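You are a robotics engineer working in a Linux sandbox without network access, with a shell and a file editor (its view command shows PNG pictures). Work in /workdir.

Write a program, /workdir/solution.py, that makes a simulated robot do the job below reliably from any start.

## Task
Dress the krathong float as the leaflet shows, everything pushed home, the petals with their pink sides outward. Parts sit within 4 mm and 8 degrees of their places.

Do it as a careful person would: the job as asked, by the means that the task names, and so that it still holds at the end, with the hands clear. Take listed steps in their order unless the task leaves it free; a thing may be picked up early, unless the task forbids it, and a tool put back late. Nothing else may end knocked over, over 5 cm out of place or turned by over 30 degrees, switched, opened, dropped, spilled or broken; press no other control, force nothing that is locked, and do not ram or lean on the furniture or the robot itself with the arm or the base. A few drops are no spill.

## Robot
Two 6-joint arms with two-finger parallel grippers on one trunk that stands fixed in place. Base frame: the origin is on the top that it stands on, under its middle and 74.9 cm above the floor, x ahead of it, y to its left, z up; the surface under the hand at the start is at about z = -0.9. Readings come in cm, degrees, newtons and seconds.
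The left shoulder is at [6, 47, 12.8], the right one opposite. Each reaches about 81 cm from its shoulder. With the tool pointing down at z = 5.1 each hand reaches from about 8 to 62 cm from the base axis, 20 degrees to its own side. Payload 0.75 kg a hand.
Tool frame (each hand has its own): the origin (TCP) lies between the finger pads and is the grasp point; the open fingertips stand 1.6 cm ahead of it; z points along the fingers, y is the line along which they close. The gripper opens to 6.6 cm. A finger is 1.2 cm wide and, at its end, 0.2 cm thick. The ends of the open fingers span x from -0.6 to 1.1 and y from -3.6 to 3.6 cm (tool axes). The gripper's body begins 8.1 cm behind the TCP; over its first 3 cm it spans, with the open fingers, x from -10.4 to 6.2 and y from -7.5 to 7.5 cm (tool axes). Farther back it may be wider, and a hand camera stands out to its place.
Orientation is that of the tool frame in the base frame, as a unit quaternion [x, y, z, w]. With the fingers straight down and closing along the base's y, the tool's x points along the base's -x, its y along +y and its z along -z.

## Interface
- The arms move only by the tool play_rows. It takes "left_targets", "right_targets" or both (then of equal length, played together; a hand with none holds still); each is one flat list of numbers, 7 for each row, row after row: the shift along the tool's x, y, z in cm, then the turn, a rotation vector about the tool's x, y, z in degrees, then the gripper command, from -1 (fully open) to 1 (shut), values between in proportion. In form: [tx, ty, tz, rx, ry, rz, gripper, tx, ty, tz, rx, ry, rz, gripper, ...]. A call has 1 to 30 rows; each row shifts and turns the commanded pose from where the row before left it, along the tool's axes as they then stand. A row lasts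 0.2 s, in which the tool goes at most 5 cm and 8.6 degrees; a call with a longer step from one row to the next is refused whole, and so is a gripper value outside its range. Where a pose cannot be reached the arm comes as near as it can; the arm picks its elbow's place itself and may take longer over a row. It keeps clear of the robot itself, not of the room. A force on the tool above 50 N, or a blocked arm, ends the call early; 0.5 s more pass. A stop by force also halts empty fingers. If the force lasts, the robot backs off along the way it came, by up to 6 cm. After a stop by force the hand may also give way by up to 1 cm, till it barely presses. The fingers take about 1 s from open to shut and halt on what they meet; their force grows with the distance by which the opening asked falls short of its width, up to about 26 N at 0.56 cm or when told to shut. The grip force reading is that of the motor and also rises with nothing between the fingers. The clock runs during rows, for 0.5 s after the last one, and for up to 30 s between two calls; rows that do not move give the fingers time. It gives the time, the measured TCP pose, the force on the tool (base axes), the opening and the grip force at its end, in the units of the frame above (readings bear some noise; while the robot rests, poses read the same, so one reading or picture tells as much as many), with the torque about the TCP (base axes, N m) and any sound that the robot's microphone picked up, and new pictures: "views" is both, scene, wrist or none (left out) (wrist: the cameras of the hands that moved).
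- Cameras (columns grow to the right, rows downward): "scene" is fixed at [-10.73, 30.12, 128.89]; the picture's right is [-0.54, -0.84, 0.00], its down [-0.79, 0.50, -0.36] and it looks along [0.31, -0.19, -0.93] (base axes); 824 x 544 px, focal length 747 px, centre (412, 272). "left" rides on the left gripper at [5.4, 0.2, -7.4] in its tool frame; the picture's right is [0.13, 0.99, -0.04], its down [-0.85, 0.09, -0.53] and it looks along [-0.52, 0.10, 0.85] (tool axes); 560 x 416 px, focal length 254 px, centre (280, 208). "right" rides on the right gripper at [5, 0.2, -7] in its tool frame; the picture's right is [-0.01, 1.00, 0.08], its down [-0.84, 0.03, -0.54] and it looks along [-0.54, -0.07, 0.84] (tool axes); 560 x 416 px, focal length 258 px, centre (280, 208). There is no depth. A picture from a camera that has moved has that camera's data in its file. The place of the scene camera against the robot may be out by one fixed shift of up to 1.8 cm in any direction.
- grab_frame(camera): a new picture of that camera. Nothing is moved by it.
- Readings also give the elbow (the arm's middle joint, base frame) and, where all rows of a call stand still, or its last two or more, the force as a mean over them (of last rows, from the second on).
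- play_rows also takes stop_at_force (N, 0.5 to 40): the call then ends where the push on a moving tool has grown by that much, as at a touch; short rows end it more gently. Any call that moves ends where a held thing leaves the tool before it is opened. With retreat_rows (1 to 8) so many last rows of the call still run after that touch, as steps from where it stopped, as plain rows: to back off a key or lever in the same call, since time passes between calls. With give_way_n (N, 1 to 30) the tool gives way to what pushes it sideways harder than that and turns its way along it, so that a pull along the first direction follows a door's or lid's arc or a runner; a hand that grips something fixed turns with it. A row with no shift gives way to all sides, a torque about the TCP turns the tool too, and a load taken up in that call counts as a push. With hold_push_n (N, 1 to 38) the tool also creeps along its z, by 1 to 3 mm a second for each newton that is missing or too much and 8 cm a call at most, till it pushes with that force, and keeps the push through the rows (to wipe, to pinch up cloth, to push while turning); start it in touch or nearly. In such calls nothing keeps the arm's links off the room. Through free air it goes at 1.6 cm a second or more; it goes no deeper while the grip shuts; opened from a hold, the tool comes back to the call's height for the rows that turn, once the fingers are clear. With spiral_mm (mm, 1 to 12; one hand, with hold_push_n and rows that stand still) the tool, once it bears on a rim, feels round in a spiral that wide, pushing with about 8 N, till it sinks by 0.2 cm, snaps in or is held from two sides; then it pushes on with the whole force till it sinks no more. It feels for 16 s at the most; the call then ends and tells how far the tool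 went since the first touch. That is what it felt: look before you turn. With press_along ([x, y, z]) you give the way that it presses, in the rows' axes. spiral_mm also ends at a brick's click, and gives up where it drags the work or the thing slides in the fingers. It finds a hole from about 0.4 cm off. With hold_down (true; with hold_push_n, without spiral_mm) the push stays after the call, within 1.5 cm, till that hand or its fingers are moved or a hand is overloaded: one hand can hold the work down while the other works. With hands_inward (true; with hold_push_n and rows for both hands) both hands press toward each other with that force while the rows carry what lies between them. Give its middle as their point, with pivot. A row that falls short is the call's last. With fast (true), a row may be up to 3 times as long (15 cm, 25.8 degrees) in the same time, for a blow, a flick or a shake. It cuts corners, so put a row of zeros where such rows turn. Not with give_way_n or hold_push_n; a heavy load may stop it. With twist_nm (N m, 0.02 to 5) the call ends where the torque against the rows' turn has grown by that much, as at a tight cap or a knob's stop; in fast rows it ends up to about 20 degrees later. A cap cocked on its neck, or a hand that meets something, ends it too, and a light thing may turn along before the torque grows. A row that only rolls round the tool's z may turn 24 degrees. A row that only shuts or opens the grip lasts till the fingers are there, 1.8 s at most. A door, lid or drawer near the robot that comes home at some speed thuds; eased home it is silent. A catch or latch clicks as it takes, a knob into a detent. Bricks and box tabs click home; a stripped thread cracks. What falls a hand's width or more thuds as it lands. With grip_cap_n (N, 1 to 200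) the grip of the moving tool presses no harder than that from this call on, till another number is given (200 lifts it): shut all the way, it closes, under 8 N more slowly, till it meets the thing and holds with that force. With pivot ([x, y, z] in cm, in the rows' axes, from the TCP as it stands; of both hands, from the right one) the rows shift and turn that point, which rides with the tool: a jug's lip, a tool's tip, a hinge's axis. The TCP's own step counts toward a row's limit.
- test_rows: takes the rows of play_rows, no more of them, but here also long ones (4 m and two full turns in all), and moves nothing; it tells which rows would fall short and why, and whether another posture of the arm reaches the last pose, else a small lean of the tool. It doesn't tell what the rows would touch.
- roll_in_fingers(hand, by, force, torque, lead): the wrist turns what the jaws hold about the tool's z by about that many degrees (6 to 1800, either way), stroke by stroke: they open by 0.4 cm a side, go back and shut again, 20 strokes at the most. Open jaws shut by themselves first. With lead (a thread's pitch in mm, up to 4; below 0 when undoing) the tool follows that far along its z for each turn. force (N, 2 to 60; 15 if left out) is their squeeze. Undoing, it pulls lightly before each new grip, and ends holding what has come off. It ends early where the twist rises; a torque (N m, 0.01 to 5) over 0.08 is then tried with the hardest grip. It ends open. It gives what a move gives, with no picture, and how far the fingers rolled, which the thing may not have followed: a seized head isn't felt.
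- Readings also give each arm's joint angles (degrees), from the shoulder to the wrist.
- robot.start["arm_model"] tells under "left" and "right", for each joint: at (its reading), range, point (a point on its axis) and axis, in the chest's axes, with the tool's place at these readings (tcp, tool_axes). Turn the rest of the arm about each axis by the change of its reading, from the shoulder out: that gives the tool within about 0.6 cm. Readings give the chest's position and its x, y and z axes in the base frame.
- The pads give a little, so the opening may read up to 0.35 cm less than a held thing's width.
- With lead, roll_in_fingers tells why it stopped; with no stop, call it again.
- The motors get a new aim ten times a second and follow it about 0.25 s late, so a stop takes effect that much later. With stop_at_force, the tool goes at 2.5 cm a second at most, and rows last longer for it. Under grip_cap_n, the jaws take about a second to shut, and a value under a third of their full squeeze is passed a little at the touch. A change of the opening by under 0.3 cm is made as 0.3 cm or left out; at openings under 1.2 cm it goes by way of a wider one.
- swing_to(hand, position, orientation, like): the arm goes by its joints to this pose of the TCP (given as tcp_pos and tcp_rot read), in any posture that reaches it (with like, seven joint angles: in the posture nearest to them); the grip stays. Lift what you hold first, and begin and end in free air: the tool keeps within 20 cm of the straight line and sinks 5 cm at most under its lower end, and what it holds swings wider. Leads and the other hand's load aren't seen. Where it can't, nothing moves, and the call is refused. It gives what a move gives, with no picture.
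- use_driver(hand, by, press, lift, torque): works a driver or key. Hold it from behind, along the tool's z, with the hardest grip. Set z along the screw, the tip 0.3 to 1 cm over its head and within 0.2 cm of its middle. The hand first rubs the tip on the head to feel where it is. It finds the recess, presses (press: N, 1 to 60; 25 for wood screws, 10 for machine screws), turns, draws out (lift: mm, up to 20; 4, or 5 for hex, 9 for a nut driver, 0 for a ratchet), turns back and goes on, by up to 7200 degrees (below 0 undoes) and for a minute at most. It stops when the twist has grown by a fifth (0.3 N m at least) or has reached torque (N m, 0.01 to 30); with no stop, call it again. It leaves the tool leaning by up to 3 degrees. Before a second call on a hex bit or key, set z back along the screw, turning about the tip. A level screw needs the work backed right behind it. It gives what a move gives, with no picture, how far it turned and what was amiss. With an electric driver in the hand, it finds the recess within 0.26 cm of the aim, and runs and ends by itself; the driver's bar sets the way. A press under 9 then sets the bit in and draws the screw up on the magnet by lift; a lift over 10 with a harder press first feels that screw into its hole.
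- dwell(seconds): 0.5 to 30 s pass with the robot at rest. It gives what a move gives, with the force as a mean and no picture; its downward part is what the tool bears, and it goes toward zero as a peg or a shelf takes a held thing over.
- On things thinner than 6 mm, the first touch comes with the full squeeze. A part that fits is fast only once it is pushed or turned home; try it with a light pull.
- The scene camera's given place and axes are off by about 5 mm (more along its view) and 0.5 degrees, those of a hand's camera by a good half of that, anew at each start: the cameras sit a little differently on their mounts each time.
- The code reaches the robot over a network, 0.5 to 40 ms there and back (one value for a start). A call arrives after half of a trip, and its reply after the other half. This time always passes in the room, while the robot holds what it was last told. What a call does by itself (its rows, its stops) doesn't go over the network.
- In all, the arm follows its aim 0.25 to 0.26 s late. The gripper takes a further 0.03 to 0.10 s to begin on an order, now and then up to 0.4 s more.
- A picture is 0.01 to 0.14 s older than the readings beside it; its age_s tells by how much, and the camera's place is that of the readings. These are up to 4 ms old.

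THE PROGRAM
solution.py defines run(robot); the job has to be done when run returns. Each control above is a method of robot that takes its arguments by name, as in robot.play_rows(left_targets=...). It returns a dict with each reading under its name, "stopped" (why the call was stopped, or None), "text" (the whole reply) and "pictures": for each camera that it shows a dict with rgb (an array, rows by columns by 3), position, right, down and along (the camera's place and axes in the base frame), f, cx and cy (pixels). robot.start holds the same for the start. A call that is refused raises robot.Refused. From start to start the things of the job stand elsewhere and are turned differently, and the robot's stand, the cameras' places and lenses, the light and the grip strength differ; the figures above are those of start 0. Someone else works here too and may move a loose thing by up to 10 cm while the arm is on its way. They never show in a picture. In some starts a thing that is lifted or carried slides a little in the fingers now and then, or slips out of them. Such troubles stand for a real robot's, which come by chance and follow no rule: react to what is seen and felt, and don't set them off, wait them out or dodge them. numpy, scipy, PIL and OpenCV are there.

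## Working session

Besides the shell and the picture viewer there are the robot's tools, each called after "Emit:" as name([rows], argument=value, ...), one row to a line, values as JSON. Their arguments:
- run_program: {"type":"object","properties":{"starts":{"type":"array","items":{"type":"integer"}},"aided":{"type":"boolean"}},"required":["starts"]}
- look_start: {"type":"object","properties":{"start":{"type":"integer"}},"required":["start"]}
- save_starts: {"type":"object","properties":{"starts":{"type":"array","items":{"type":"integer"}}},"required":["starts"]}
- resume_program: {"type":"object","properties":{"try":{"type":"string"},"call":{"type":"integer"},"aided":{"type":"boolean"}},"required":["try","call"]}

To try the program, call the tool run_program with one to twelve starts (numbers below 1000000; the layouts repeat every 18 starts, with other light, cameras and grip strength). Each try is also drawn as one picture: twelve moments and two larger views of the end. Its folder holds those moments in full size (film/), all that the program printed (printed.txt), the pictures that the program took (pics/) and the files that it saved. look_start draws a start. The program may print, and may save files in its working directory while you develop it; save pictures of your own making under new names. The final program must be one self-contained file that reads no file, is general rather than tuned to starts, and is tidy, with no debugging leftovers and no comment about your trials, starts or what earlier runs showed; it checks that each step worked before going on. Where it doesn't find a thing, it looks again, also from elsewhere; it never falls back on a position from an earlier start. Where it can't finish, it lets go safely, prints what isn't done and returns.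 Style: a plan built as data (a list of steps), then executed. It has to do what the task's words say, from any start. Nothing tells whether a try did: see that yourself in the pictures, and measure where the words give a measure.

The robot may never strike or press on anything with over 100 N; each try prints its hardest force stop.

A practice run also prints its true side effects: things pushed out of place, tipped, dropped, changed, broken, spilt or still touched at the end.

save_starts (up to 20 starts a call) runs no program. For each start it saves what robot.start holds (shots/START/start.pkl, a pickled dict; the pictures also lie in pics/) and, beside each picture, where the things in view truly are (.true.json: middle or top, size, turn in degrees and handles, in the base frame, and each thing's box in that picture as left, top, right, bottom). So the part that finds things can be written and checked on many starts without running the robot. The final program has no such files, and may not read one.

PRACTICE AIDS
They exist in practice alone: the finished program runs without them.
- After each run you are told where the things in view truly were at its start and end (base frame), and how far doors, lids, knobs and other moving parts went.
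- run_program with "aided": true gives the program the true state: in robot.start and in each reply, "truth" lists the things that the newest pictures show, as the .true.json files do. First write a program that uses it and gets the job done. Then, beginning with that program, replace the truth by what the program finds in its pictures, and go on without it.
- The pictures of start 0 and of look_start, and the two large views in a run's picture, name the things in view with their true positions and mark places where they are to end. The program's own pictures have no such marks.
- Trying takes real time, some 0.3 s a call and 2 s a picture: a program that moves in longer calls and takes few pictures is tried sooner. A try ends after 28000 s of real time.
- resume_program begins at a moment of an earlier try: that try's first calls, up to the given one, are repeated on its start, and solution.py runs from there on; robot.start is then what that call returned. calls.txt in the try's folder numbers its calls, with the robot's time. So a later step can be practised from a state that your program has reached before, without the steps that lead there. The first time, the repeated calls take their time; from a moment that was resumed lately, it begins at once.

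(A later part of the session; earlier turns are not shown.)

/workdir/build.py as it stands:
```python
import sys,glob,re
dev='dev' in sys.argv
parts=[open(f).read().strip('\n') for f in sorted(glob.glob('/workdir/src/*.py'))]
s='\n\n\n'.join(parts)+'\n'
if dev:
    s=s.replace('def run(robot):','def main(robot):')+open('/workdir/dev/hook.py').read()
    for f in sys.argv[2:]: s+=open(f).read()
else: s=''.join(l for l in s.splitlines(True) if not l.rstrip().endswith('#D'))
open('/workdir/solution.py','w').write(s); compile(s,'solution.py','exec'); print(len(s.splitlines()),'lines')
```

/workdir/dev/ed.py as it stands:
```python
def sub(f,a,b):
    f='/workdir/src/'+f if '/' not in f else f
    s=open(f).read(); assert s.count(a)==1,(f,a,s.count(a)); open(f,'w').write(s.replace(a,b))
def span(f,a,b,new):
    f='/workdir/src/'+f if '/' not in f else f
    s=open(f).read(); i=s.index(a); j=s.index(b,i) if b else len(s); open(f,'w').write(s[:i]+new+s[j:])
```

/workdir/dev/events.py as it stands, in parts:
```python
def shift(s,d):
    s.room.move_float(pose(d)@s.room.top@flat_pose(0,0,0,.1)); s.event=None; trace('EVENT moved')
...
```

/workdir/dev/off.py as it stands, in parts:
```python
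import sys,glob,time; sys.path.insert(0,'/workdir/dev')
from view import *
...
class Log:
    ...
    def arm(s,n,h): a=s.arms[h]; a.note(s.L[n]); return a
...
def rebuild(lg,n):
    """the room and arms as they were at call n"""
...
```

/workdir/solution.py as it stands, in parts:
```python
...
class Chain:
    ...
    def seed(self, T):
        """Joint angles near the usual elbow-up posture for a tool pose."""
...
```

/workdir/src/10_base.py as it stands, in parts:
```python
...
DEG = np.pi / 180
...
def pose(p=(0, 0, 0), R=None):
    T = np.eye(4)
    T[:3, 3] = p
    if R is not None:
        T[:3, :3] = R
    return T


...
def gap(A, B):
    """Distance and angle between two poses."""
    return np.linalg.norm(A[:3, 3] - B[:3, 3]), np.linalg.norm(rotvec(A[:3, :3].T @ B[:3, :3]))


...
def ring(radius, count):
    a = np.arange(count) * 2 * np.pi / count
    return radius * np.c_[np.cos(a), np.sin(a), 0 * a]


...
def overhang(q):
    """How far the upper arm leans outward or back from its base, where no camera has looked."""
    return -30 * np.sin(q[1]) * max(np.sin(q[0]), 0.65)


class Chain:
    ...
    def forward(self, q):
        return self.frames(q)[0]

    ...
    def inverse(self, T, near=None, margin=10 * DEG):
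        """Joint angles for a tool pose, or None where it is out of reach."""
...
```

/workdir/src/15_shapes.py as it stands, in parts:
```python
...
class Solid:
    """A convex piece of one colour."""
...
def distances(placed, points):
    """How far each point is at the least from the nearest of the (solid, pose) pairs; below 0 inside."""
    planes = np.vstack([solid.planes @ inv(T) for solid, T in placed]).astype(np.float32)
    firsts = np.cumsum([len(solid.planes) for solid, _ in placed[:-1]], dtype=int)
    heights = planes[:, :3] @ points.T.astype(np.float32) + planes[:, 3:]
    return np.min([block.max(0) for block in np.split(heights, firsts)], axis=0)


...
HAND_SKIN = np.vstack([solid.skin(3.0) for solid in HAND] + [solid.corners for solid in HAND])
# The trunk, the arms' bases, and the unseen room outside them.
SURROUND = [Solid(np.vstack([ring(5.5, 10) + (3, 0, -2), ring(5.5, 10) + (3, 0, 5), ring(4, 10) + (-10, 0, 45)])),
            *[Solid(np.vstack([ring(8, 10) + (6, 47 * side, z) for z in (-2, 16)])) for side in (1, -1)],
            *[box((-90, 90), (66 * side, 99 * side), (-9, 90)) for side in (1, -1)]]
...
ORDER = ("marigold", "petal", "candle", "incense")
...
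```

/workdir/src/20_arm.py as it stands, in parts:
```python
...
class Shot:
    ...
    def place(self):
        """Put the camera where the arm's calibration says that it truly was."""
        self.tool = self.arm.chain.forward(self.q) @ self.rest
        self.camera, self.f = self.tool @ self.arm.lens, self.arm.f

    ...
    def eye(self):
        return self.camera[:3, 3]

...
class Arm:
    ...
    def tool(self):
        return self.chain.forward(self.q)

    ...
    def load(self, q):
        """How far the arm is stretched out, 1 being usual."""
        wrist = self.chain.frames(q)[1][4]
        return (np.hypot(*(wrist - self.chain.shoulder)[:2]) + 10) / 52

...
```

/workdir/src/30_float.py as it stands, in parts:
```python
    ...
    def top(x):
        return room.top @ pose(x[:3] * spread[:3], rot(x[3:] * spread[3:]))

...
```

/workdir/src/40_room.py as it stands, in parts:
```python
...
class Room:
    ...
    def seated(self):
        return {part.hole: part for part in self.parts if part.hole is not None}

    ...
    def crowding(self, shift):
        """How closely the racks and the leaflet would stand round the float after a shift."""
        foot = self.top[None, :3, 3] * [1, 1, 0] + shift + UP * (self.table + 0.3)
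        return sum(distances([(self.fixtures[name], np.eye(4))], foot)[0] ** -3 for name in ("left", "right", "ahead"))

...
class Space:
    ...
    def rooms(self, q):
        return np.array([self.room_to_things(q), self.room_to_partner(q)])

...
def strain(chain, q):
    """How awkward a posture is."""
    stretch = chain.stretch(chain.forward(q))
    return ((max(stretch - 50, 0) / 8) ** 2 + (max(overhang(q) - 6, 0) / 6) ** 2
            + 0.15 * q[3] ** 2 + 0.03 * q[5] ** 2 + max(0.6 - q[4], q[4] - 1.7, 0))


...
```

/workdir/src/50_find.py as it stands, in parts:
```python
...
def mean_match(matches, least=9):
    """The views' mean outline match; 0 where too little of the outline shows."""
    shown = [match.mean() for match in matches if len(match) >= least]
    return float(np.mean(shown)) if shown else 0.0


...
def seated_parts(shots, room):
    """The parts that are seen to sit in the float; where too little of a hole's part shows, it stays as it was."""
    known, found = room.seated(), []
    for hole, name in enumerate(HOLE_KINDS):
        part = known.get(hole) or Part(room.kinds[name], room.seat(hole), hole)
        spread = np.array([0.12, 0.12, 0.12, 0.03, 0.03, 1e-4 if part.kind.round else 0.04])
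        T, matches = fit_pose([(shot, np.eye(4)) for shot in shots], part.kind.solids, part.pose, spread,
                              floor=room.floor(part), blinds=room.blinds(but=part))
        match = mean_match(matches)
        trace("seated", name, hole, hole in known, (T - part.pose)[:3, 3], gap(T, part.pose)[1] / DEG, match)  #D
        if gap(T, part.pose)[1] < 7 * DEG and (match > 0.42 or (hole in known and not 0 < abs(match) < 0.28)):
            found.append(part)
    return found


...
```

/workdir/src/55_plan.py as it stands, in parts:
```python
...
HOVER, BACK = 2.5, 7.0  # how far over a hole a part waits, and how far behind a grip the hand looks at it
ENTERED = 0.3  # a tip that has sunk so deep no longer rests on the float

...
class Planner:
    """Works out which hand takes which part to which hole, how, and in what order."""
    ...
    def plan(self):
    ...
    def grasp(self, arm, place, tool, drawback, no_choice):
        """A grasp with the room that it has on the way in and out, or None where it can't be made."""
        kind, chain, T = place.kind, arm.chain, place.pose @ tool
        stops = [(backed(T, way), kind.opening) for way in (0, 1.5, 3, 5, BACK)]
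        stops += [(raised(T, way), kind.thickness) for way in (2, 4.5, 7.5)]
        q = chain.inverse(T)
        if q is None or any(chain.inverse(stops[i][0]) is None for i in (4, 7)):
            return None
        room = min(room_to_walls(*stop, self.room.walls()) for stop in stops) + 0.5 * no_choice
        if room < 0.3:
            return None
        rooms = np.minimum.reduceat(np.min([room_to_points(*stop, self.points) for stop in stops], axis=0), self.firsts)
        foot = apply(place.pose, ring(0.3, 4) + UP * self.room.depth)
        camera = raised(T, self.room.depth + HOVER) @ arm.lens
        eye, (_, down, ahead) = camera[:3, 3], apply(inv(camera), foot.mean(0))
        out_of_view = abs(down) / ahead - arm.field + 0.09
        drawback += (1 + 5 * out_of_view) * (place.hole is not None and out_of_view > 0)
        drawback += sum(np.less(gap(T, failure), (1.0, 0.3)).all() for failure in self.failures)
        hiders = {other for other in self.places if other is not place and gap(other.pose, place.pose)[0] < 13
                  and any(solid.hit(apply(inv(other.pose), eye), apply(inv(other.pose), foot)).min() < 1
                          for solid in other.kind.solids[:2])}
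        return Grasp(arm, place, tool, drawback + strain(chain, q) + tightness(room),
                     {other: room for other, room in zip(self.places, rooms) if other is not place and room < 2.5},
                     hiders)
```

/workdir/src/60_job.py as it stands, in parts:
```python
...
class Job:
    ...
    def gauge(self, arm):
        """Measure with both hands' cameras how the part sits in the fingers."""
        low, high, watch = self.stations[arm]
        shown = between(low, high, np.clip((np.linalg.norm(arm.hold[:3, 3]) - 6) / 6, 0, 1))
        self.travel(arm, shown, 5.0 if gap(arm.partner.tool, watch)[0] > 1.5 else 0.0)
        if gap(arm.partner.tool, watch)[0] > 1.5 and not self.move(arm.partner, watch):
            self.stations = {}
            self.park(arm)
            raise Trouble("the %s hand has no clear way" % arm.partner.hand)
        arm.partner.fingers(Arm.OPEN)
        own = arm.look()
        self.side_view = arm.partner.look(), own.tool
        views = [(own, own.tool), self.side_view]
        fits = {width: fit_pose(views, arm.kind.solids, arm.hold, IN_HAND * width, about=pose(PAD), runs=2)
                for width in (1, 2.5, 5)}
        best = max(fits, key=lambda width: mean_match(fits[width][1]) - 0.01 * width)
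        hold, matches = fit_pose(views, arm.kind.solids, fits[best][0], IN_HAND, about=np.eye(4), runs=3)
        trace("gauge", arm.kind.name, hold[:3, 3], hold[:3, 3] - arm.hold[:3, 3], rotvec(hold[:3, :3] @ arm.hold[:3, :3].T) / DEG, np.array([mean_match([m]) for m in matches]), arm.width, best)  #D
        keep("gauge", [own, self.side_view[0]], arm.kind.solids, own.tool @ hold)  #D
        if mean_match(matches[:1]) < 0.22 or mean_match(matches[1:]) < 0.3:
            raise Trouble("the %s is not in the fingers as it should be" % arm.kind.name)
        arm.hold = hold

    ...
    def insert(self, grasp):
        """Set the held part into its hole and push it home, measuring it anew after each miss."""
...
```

```bash
cd /workdir && python - <<'E'
import sys; sys.path.insert(0,'/workdir/dev')
from ed import *
sub('40_room.py','''    """How awkward a posture is."""
    stretch = chain.stretch(chain.forward(q))
    return ((max(stretch - 50, 0) / 8) ** 2 + (max(overhang(q) - 6, 0) / 6) ** 2
''','''    """How awkward a posture is; an arm that is nearly straight steers badly."""
    stretch = chain.stretch(chain.forward(q))
    return ((max(stretch - 50, 0) / 8) ** 2 + (max(stretch - 53.5, 0) / 2) ** 2 + (max(overhang(q) - 6, 0) / 6) ** 2
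''')
E
cat > dev/q2.py <<'E'
exec(open('/workdir/dev/off.py').read())
import pickle,os
def trace(*a): pass
cache='/tmp/rooms.pkl'
if not os.path.exists(cache):
    C={}
    for f in sorted(glob.glob('/workdir/runs/03[369]_start*/trace.txt')):
        name=f.split('/')[-2]
        st=[l for l in open(f) if ' stage marigold' in l]
        try: lg=Log(name)
        except Exception: continue
        n=int(st[0].split()[0]); n=[e['n'] for e in lg.L if e['n']>n and 'state' in e][0]
        room,arms=rebuild(lg,n)
        for a in arms: a.robot=None
        C[name]=(room,arms)
    pickle.dump(C,open(cache,'wb'))
C=pickle.load(open(cache,'rb'))
for name,(room,arms) in sorted(C.items(),key=lambda kv:int(kv[0].split('start')[1])%18)[int(sys.argv[1])::2]:
    t=time.time()
    try: steps=Planner(room,arms).plan()
    except Trouble as e: print(name,int(name.split('start')[1])%18,e); continue
    out=[]
    for k in ORDER:
        P=[s.args[0] for s in steps if s.action=='insert' and s.args[0].part.kind.name==k]
        S=[g.arm.chain.stretch(g.part.pose@g.tool) for g in P]
        T=[g.arm.chain.stretch(g.part.pose@g.tool) for g in [s.args[0] for s in steps if s.action=='pick' and s.args[0].part.kind.name==k]]
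        out.append(f'{k[0]}:{len(P)} {max(S):.1f}/{max(T):.1f}')
        if k=='petal': out.append(' '.join(f"{g.arm.hand[0]}{g.part.hole}{'L' if g.tool[2,3]<6 else ''}/{np.arccos(-g.tool[2,2])/DEG:.0f}" for g in P if g.part.hole in(1,2,8)))
    print(name[9:],int(name.split('start')[1])%18,room.top[:2,3].round(1),*out,flush=True)
E
python dev/q2.py 0 > /tmp/a.txt 2>&1 ; python dev/q2.py 1 > /tmp/b.txt 2>&1; cat /tmp/a.txt /tmp/b.txt | sort -k2,2n
```

```text
          ~~^^^
          ~~^^^
    n=int(st[0].split()[0]); n=[e['n'] for e in lg.L if e['n']>n and 'state' in e][0]
    n=int(st[0].split()[0]); n=[e['n'] for e in lg.L if e['n']>n and 'state' in e][0]
  File "/workdir/dev/q2.py", line 12, in <module>
  File "/workdir/dev/q2.py", line 12, in <module>
IndexError: list index out of range
IndexError: list index out of range
Traceback (most recent call last):
Traceback (most recent call last):
```

```bash
cd /workdir && sed -i 's/        try: lg=Log(name)/        if not st: continue\n        try: lg=Log(name)/' dev/q2.py; python dev/q2.py 0 > /tmp/a.txt 2>&1 ; python dev/q2.py 1 > /tmp/b.txt 2>&1; cat /tmp/a.txt /tmp/b.txt | sort -k2,2n
```

```text
219906 0 [35.5  1.1] m:5 54.0/31.8 p:10 54.6/50.5 l2/19 r8/19 l1/36 c:1 52.0/36.9 i:3 54.1/49.0
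298764 0 [35.5  1. ] m:5 53.9/31.8 p:10 54.8/55.2 r8/14 l1/36 l2/14 c:1 49.1/33.6 i:3 53.1/45.4
66150 0 [35.5  0.9] m:5 53.8/31.8 p:10 54.7/48.1 l2/19 r8/19 l1/36 c:1 51.9/36.8 i:3 54.0/49.4
745236 0 [35.4  1.1] m:5 54.0/31.9 p:10 54.6/49.3 l2/19 r8/27 l1/36 c:1 52.0/36.8 i:3 53.1/49.3
512750 2 [34.6 -2.6] m:5 50.4/28.1 p:10 54.8/50.2 l1/46 r8/11 l2/27 c:1 48.6/33.0 i:3 52.9/44.7
589106 2 [34.6 -2.7] m:5 50.4/28.1 p:10 54.9/50.1 r8/11 l1/46 l2/27 c:1 48.6/32.6 i:3 52.8/44.8
915608 2 [34.6 -2.6] m:5 50.4/28.1 p:10 54.9/50.2 r8/11 l1/46 l2/27 c:1 48.6/33.1 i:3 52.9/44.8
538871 5 [34.7 -4.8] m:5 48.8/26.4 p:11 54.2/46.3 r8/14 r1/27 l2/27 c:1 47.1/30.3 i:3 52.4/42.9
51234 6 [38.8 -3.2] m:5 52.3/30.3 p:11 55.1/52.8 r8/14 l1L/45 l2/19 c:1 50.6/37.0 i:3 53.5/46.8
713580 6 [38.9 -3.1] m:5 52.4/30.4 p:11 54.8/52.9 r8/14 l1L/45 l2/27 c:1 50.7/37.2 i:3 55.0/48.8
143287 7 [36.5 -2.1] m:5 51.9/29.3 p:10 55.2/46.4 r8/19 l1/46 l2/27 c:1 50.2/34.2 i:3 54.6/46.5
48211 7 [36.5 -2.1] m:5 51.9/29.1 p:11 55.2/53.2 r8/14 l2/19 l1/46 c:1 50.1/34.4 i:3 52.9/46.5
604250 8 [38.9 -2.5] m:5 52.7/32.1 p:12 56.2/54.0 l2/27 r1/36 r8/14 c:1 47.5/35.3 i:3 52.1/45.8
964088 8 [40.3  5.8] m:5 54.8/41.1 p:10 55.9/56.1 l2/19 r8/27 l1/36 c:1 54.8/35.4 i:5 55.5/53.3
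233019 9 [37.2 -2.7] m:5 51.7/28.6 p:10 57.2/54.0 r8/14 l1/46 l2/19 c:1 50.1/33.4 i:3 54.3/45.1
3015 9 [37.2 -2.7] m:5 51.7/28.7 p:10 55.4/54.0 r8/14 l1L/45 l2/27 c:1 50.1/33.4 i:3 54.3/44.8
3015 9 [37.3 -2.7] m:5 51.6/28.7 p:10 54.6/53.9 r8/14 l1L/45 l2/27 c:1 50.0/33.4 i:3 54.2/44.8
777123 9 [37.3 -2.6] m:5 51.8/28.7 p:11 55.4/54.0 r8/14 r1/36 l2/27 c:1 50.1/33.4 i:3 54.4/45.2
125542 10 [33.2 -5.5] m:5 47.8/26.6 p:9 53.7/53.3 l2/27 l1/46 r8/19 c:1 45.8/32.6 i:3 50.8/44.3
350020 10 [33.2 -5.6] m:5 47.7/26.7 p:10 53.6/53.3 l2/27 l1/46 r8/19 c:1 45.7/32.6 i:3 50.7/44.2
160482 12 [36.3 -3.1] m:5 50.9/26.9 p:10 55.3/51.9 r8/14 l1/46 l2/27 c:1 49.2/31.3 i:3 53.7/43.7
334921 13 [39.8 -2.4] m:5 53.1/31.1 p:10 54.8/48.2 r8/27 l1L/45 l2/36 c:1 48.7/35.5 i:3 52.6/44.6
421339 13 [39.8 -2.5] m:5 53.1/31.0 p:11 55.4/53.9 r8/14 l1L/45 l2/19 c:1 51.5/36.8 i:3 53.3/47.9
15 15 [39.2 -6.9] m:5 49.7/29.4 p:13 54.5/49.7 r1/36 l2/36 r8/14 c:1 47.7/35.0 i:3 51.2/44.4
15 15 [39.2 -6.9] m:5 49.8/29.5 p:13 54.6/49.7 r1/36 r8/14 l2/36 c:1 47.8/35.1 i:3 51.2/44.5
407733 15 [39.2 -6.8] m:5 49.9/29.4 p:13 54.6/51.3 r8/14 l2/27 r1/36 c:1 47.9/34.9 i:3 52.4/46.3
678921 15 [39.1 -6.9] m:5 49.7/29.5 p:13 54.4/52.0 r1/36 r8/19 l2/36 c:1 47.7/35.1 i:3 52.2/46.6
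876543 15 [39.2 -6.8] m:5 49.8/29.3 p:12 54.9/55.3 r1/36 r8/14 l2/27 c:1 44.9/34.1 i:3 51.2/44.5
371104 16 [34.8  1.8] m:5 52.3/38.8 p:10 54.3/50.8 r8/19 l1/46 l2/19 c:1 49.0/31.7 i:3 53.8/43.9
20411 17 [36.2  2.7] m:5 53.2/31.0 p:10 55.6/51.3 l2/19 r8/19 l1/36 c:1 53.7/32.1 i:3 54.6/42.6
459863 17 [36.3  2.6] m:5 53.2/31.0 p:10 53.4/51.3 r8/19 l1/46 l2/19 c:1 53.7/32.2 i:3 54.6/44.6
77777 17 [36.3  2.6] m:5 53.1/30.9 p:10 53.4/51.3 r8/19 l1/46 l2/19 c:1 50.1/31.1 i:3 54.6/42.6
801467 17 [36.2  2.7] m:5 53.2/31.2 p:10 55.5/51.4 r8/19 l2/19 l1/36 c:1 53.7/32.1 i:3 54.6/44.5
801467 17 [36.3  2.5] m:5 53.1/31.0 p:10 55.7/51.3 l2/19 r8/19 l1/36 c:1 53.6/32.0 i:3 54.5/44.4
90377 17 [36.3  2.6] m:5 53.2/31.0 p:10 53.4/51.3 r8/19 l1/46 l2/19 c:1 50.1/29.2 i:3 54.4/42.6
```

```bash
cd /workdir && python - <<'E'
import sys; sys.path.insert(0,'/workdir/dev')
from ed import *
sub('55_plan.py','''        q = chain.inverse(T)
        if q is None or any(chain.inverse(stops[i][0]) is None for i in (4, 7)):
            return None
''','''        q = chain.inverse(T)
        if q is None or any(chain.inverse(stops[i][0]) is None for i in (4, 7)):
            return None
        failures = sum(np.less(gap(T, failure), (1.0, 0.3)).all() for failure in self.failures)
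        if place.hole is not None and chain.stretch(T) > STRETCH - 2 * min(failures, 2):
            return None
''')
sub('55_plan.py','''        drawback += (1 + 5 * out_of_view) * (place.hole is not None and out_of_view > 0)
        drawback += sum(np.less(gap(T, failure), (1.0, 0.3)).all() for failure in self.failures)
''','''        drawback += failures + (1 + 5 * out_of_view) * (place.hole is not None and out_of_view > 0)
''')
sub('55_plan.py','''self.firsts)
        foot =''','''self.firsts)
        rooms += 0.35 * no_choice
        foot =''')
sub('55_plan.py','''ENTERED = 0.3 ''','''STRETCH = 56.5  # how far from its shoulder a wrist may be and still steer a part into a hole
ENTERED = 0.3 ''')
sub('40_room.py','''        """How closely the racks and the leaflet would stand round the float after a shift."""''','''        """How closely the racks, the leaflet and the robot would stand round the float after a shift."""''')
sub('40_room.py','''        return sum(distances([(self.fixtures[name], np.eye(4))], foot)[0] ** -3 for name in ("left", "right", "ahead"))''','''        neighbours = [TRUNK] + [self.fixtures[name] for name in ("left", "right", "ahead")]
        return sum(distances([(solid, np.eye(4))], foot)[0] ** -3 for solid in neighbours)''')
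sub('15_shapes.py','''# The trunk, the arms' bases, and the unseen room outside them.
SURROUND = [Solid(np.vstack([ring(5.5, 10) + (3, 0, -2), ring(5.5, 10) + (3, 0, 5), ring(4, 10) + (-10, 0, 45)])),
            *[Solid(np.vstack([ring(8, 10) + (6, 47 * side, z) for z in (-2, 16)])) for side in (1, -1)],''','''# The trunk, the arms' bases, and the unseen room outside them.
TRUNK = Solid(np.vstack([ring(5.5, 10) + (3, 0, -2), ring(5.5, 10) + (3, 0, 5), ring(4, 10) + (-10, 0, 45)]))
SURROUND = [TRUNK, *[Solid(np.vstack([ring(8, 10) + (6, 47 * side, z) for z in (-2, 16)])) for side in (1, -1)],''')
sub('60_job.py','''        if mean_match(matches[:1]) < 0.22 or mean_match(matches[1:]) < 0.3:''','''        if min(mean_match([match]) for match in matches) < 0.18 or mean_match(matches) < 0.31:''')
sub('50_find.py','< 7 * DEG and','< 8 * DEG and')
E
(python dev/q2.py 0 > /tmp/a.txt 2>&1 & python dev/q2.py 1 > /tmp/b.txt 2>&1; wait); cat /tmp/a.txt /tmp/b.txt | sort -k2,2n | grep -E "233019|no way|Error|604250|964088"
cat > dev/q1.py <<'E'
exec(open('/workdir/dev/off.py').read())
lg=Log('039_start421339')
for n in (1014,1042,1076,1144,1214):
    room,arms=rebuild(lg,n+6)
    print(room.top[:3,3],min(ring(4.5, 16), key=room.crowding))
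    try: Planner(room,arms).plan()
    except Trouble as e: print(e)
E
python dev/q1.py | grep -v -E "mari|cand"; awk '$1>=298 && $1<=330' runs/039_start538871/trace.txt | grep -v seated | cut -c1-250
```

```text
604250 8 [38.9 -2.5] m:5 52.7/32.1 p:12 56.2/54.0 l2/27 r1/36 r8/14 c:1 47.5/35.3 i:3 52.1/45.8
964088 8 [40.3  5.8] m:5 54.8/41.1 p:10 55.9/56.1 l2/19 r8/27 l1/36 c:1 54.8/35.4 i:5 55.5/53.3
233019 9 [37.2 -2.7] m:5 51.7/28.6 p:11 54.7/54.0 r1/36 r8/14 l2/19 c:1 50.1/33.4 i:3 54.3/45.1
[39.9  -2.44  3.15] [-4.5  0.   0. ]
there is no way to set every petal
[37.42 -2.    3.15] [-4.5  0.   0. ]
stage petal 8.22 [('l', None, 1, np.float64(4.8), 35), ('l', None, 2, np.float64(7.3), 19)]
stage incense 10.55 [('r', None, 14, np.float64(11.5), 20), ('r', None, 15, np.float64(11.5), 20), ('r', None, 16, np.float64(11.5), 15)]
[35.   -1.49  3.15] [-4.5  0.   0. ]
there is no way to set every petal
[29.95 -0.51  3.15] [-3.18 -3.18  0.  ]
stage petal 5.83 [('l', None, 1, np.float64(4.8), 35), ('l', None, 2, np.float64(7.3), 19)]
stage incense 10.0 [('r', None, 15, np.float64(11.5), 15), ('r', None, 14, np.float64(11.5), 15), ('r', None, 16, np.float64(11.5), 15)]
[27.65 -0.97  3.15] [ 4.16 -1.72  0.  ]
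stage petal 5.83 [('l', None, 1, np.float64(4.8), 35), ('l', None, 2, np.float64(7.3), 19)]
stage incense 9.8 [('r', None, 15, np.float64(11.5), 15), ('r', None, 14, np.float64(11.5), 15), ('r', None, 16, np.float64(11.5), 15)]
299 525 register [ 7  6  8 13 16  5  0 14 15  3] [-0.    1.4   0.33  0.06 -0.   -0.31] 0.24
299 525 part marigold 12 [0.03 0.01 0.13] [-1.5   1.53  0.  ] [0.67]
299 525 STEP pick
304 535 part marigold None [ 0.04 -0.43  0.03] [-0.    0.08 -0.  ] [0.51]
306 537 NOTE right hand out of reach, approached as far as the arm can: row 1 (row 1: the arm would meet the robot's body; short by 0.6 cm and 0.0 degrees)
307 538 TROUBLE the right hand was stopped
307 538 STEP wake
308 539 STEP inspect_float
315 561 locate [34.59 -4.65  3.52] 0.0 18.5 0.57
315 561 STEP survey
```

```bash
cd /workdir && awk '$1>=1006' runs/039_start421339/trace.txt | grep -E "seated (petal|marigold)" | awk '$6=="True" && ($NF<0.35 || $(NF-1)>6) || ($6=="False" && $5>2)' | cut -c1-150; cat >> dev/q1.py <<'E'
room,arms=rebuild(lg,1082); print(sorted(room.seated()))
E
python dev/q1.py | tail -1
```

```text
1076 1572 seated petal 4 True [0.01 0.3  0.07] 7.14 0.58
1082 1587 seated petal 4 False [0.05 0.23 0.01] 2.27 0.63
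[3, 5, 6, 7, 8, 9, 10, 11, 12, 13]
```

```bash
cd /workdir && python - <<'E'
import sys; sys.path.insert(0,'/workdir/dev')
from ed import *
sub('50_find.py','''        if gap(T, part.pose)[1] < 8 * DEG and (match > 0.42 or (hole in known and not 0 < abs(match) < 0.28)):''','''        upright = gap(T, part.pose)[1] < (10 if hole in known else 7) * DEG
        if upright and (match > 0.42 or (hole in known and not 0 < abs(match) < 0.28)):''')
import random
random.seed(5)
print([18*random.randrange(300,55000)+l for l in (1,3,4,11,14,6,9,13,13,8,7,16)])
E
python build.py && awk 'length>120' solution.py; python build.py dev && timeout 500 python dev/fake.py 13 2>&1 | tail -3
```

```text
[740197, 306723, 880438, 428339, 943448, 819888, 878211, 774571, 630661, 39608, 554677, 920770]
1890 lines
1960 lines
The krathong is dressed.
13 seated 17 hits 1 miss 0 noview 0 trouble 0 961 1350 END 97.89 97.84
```

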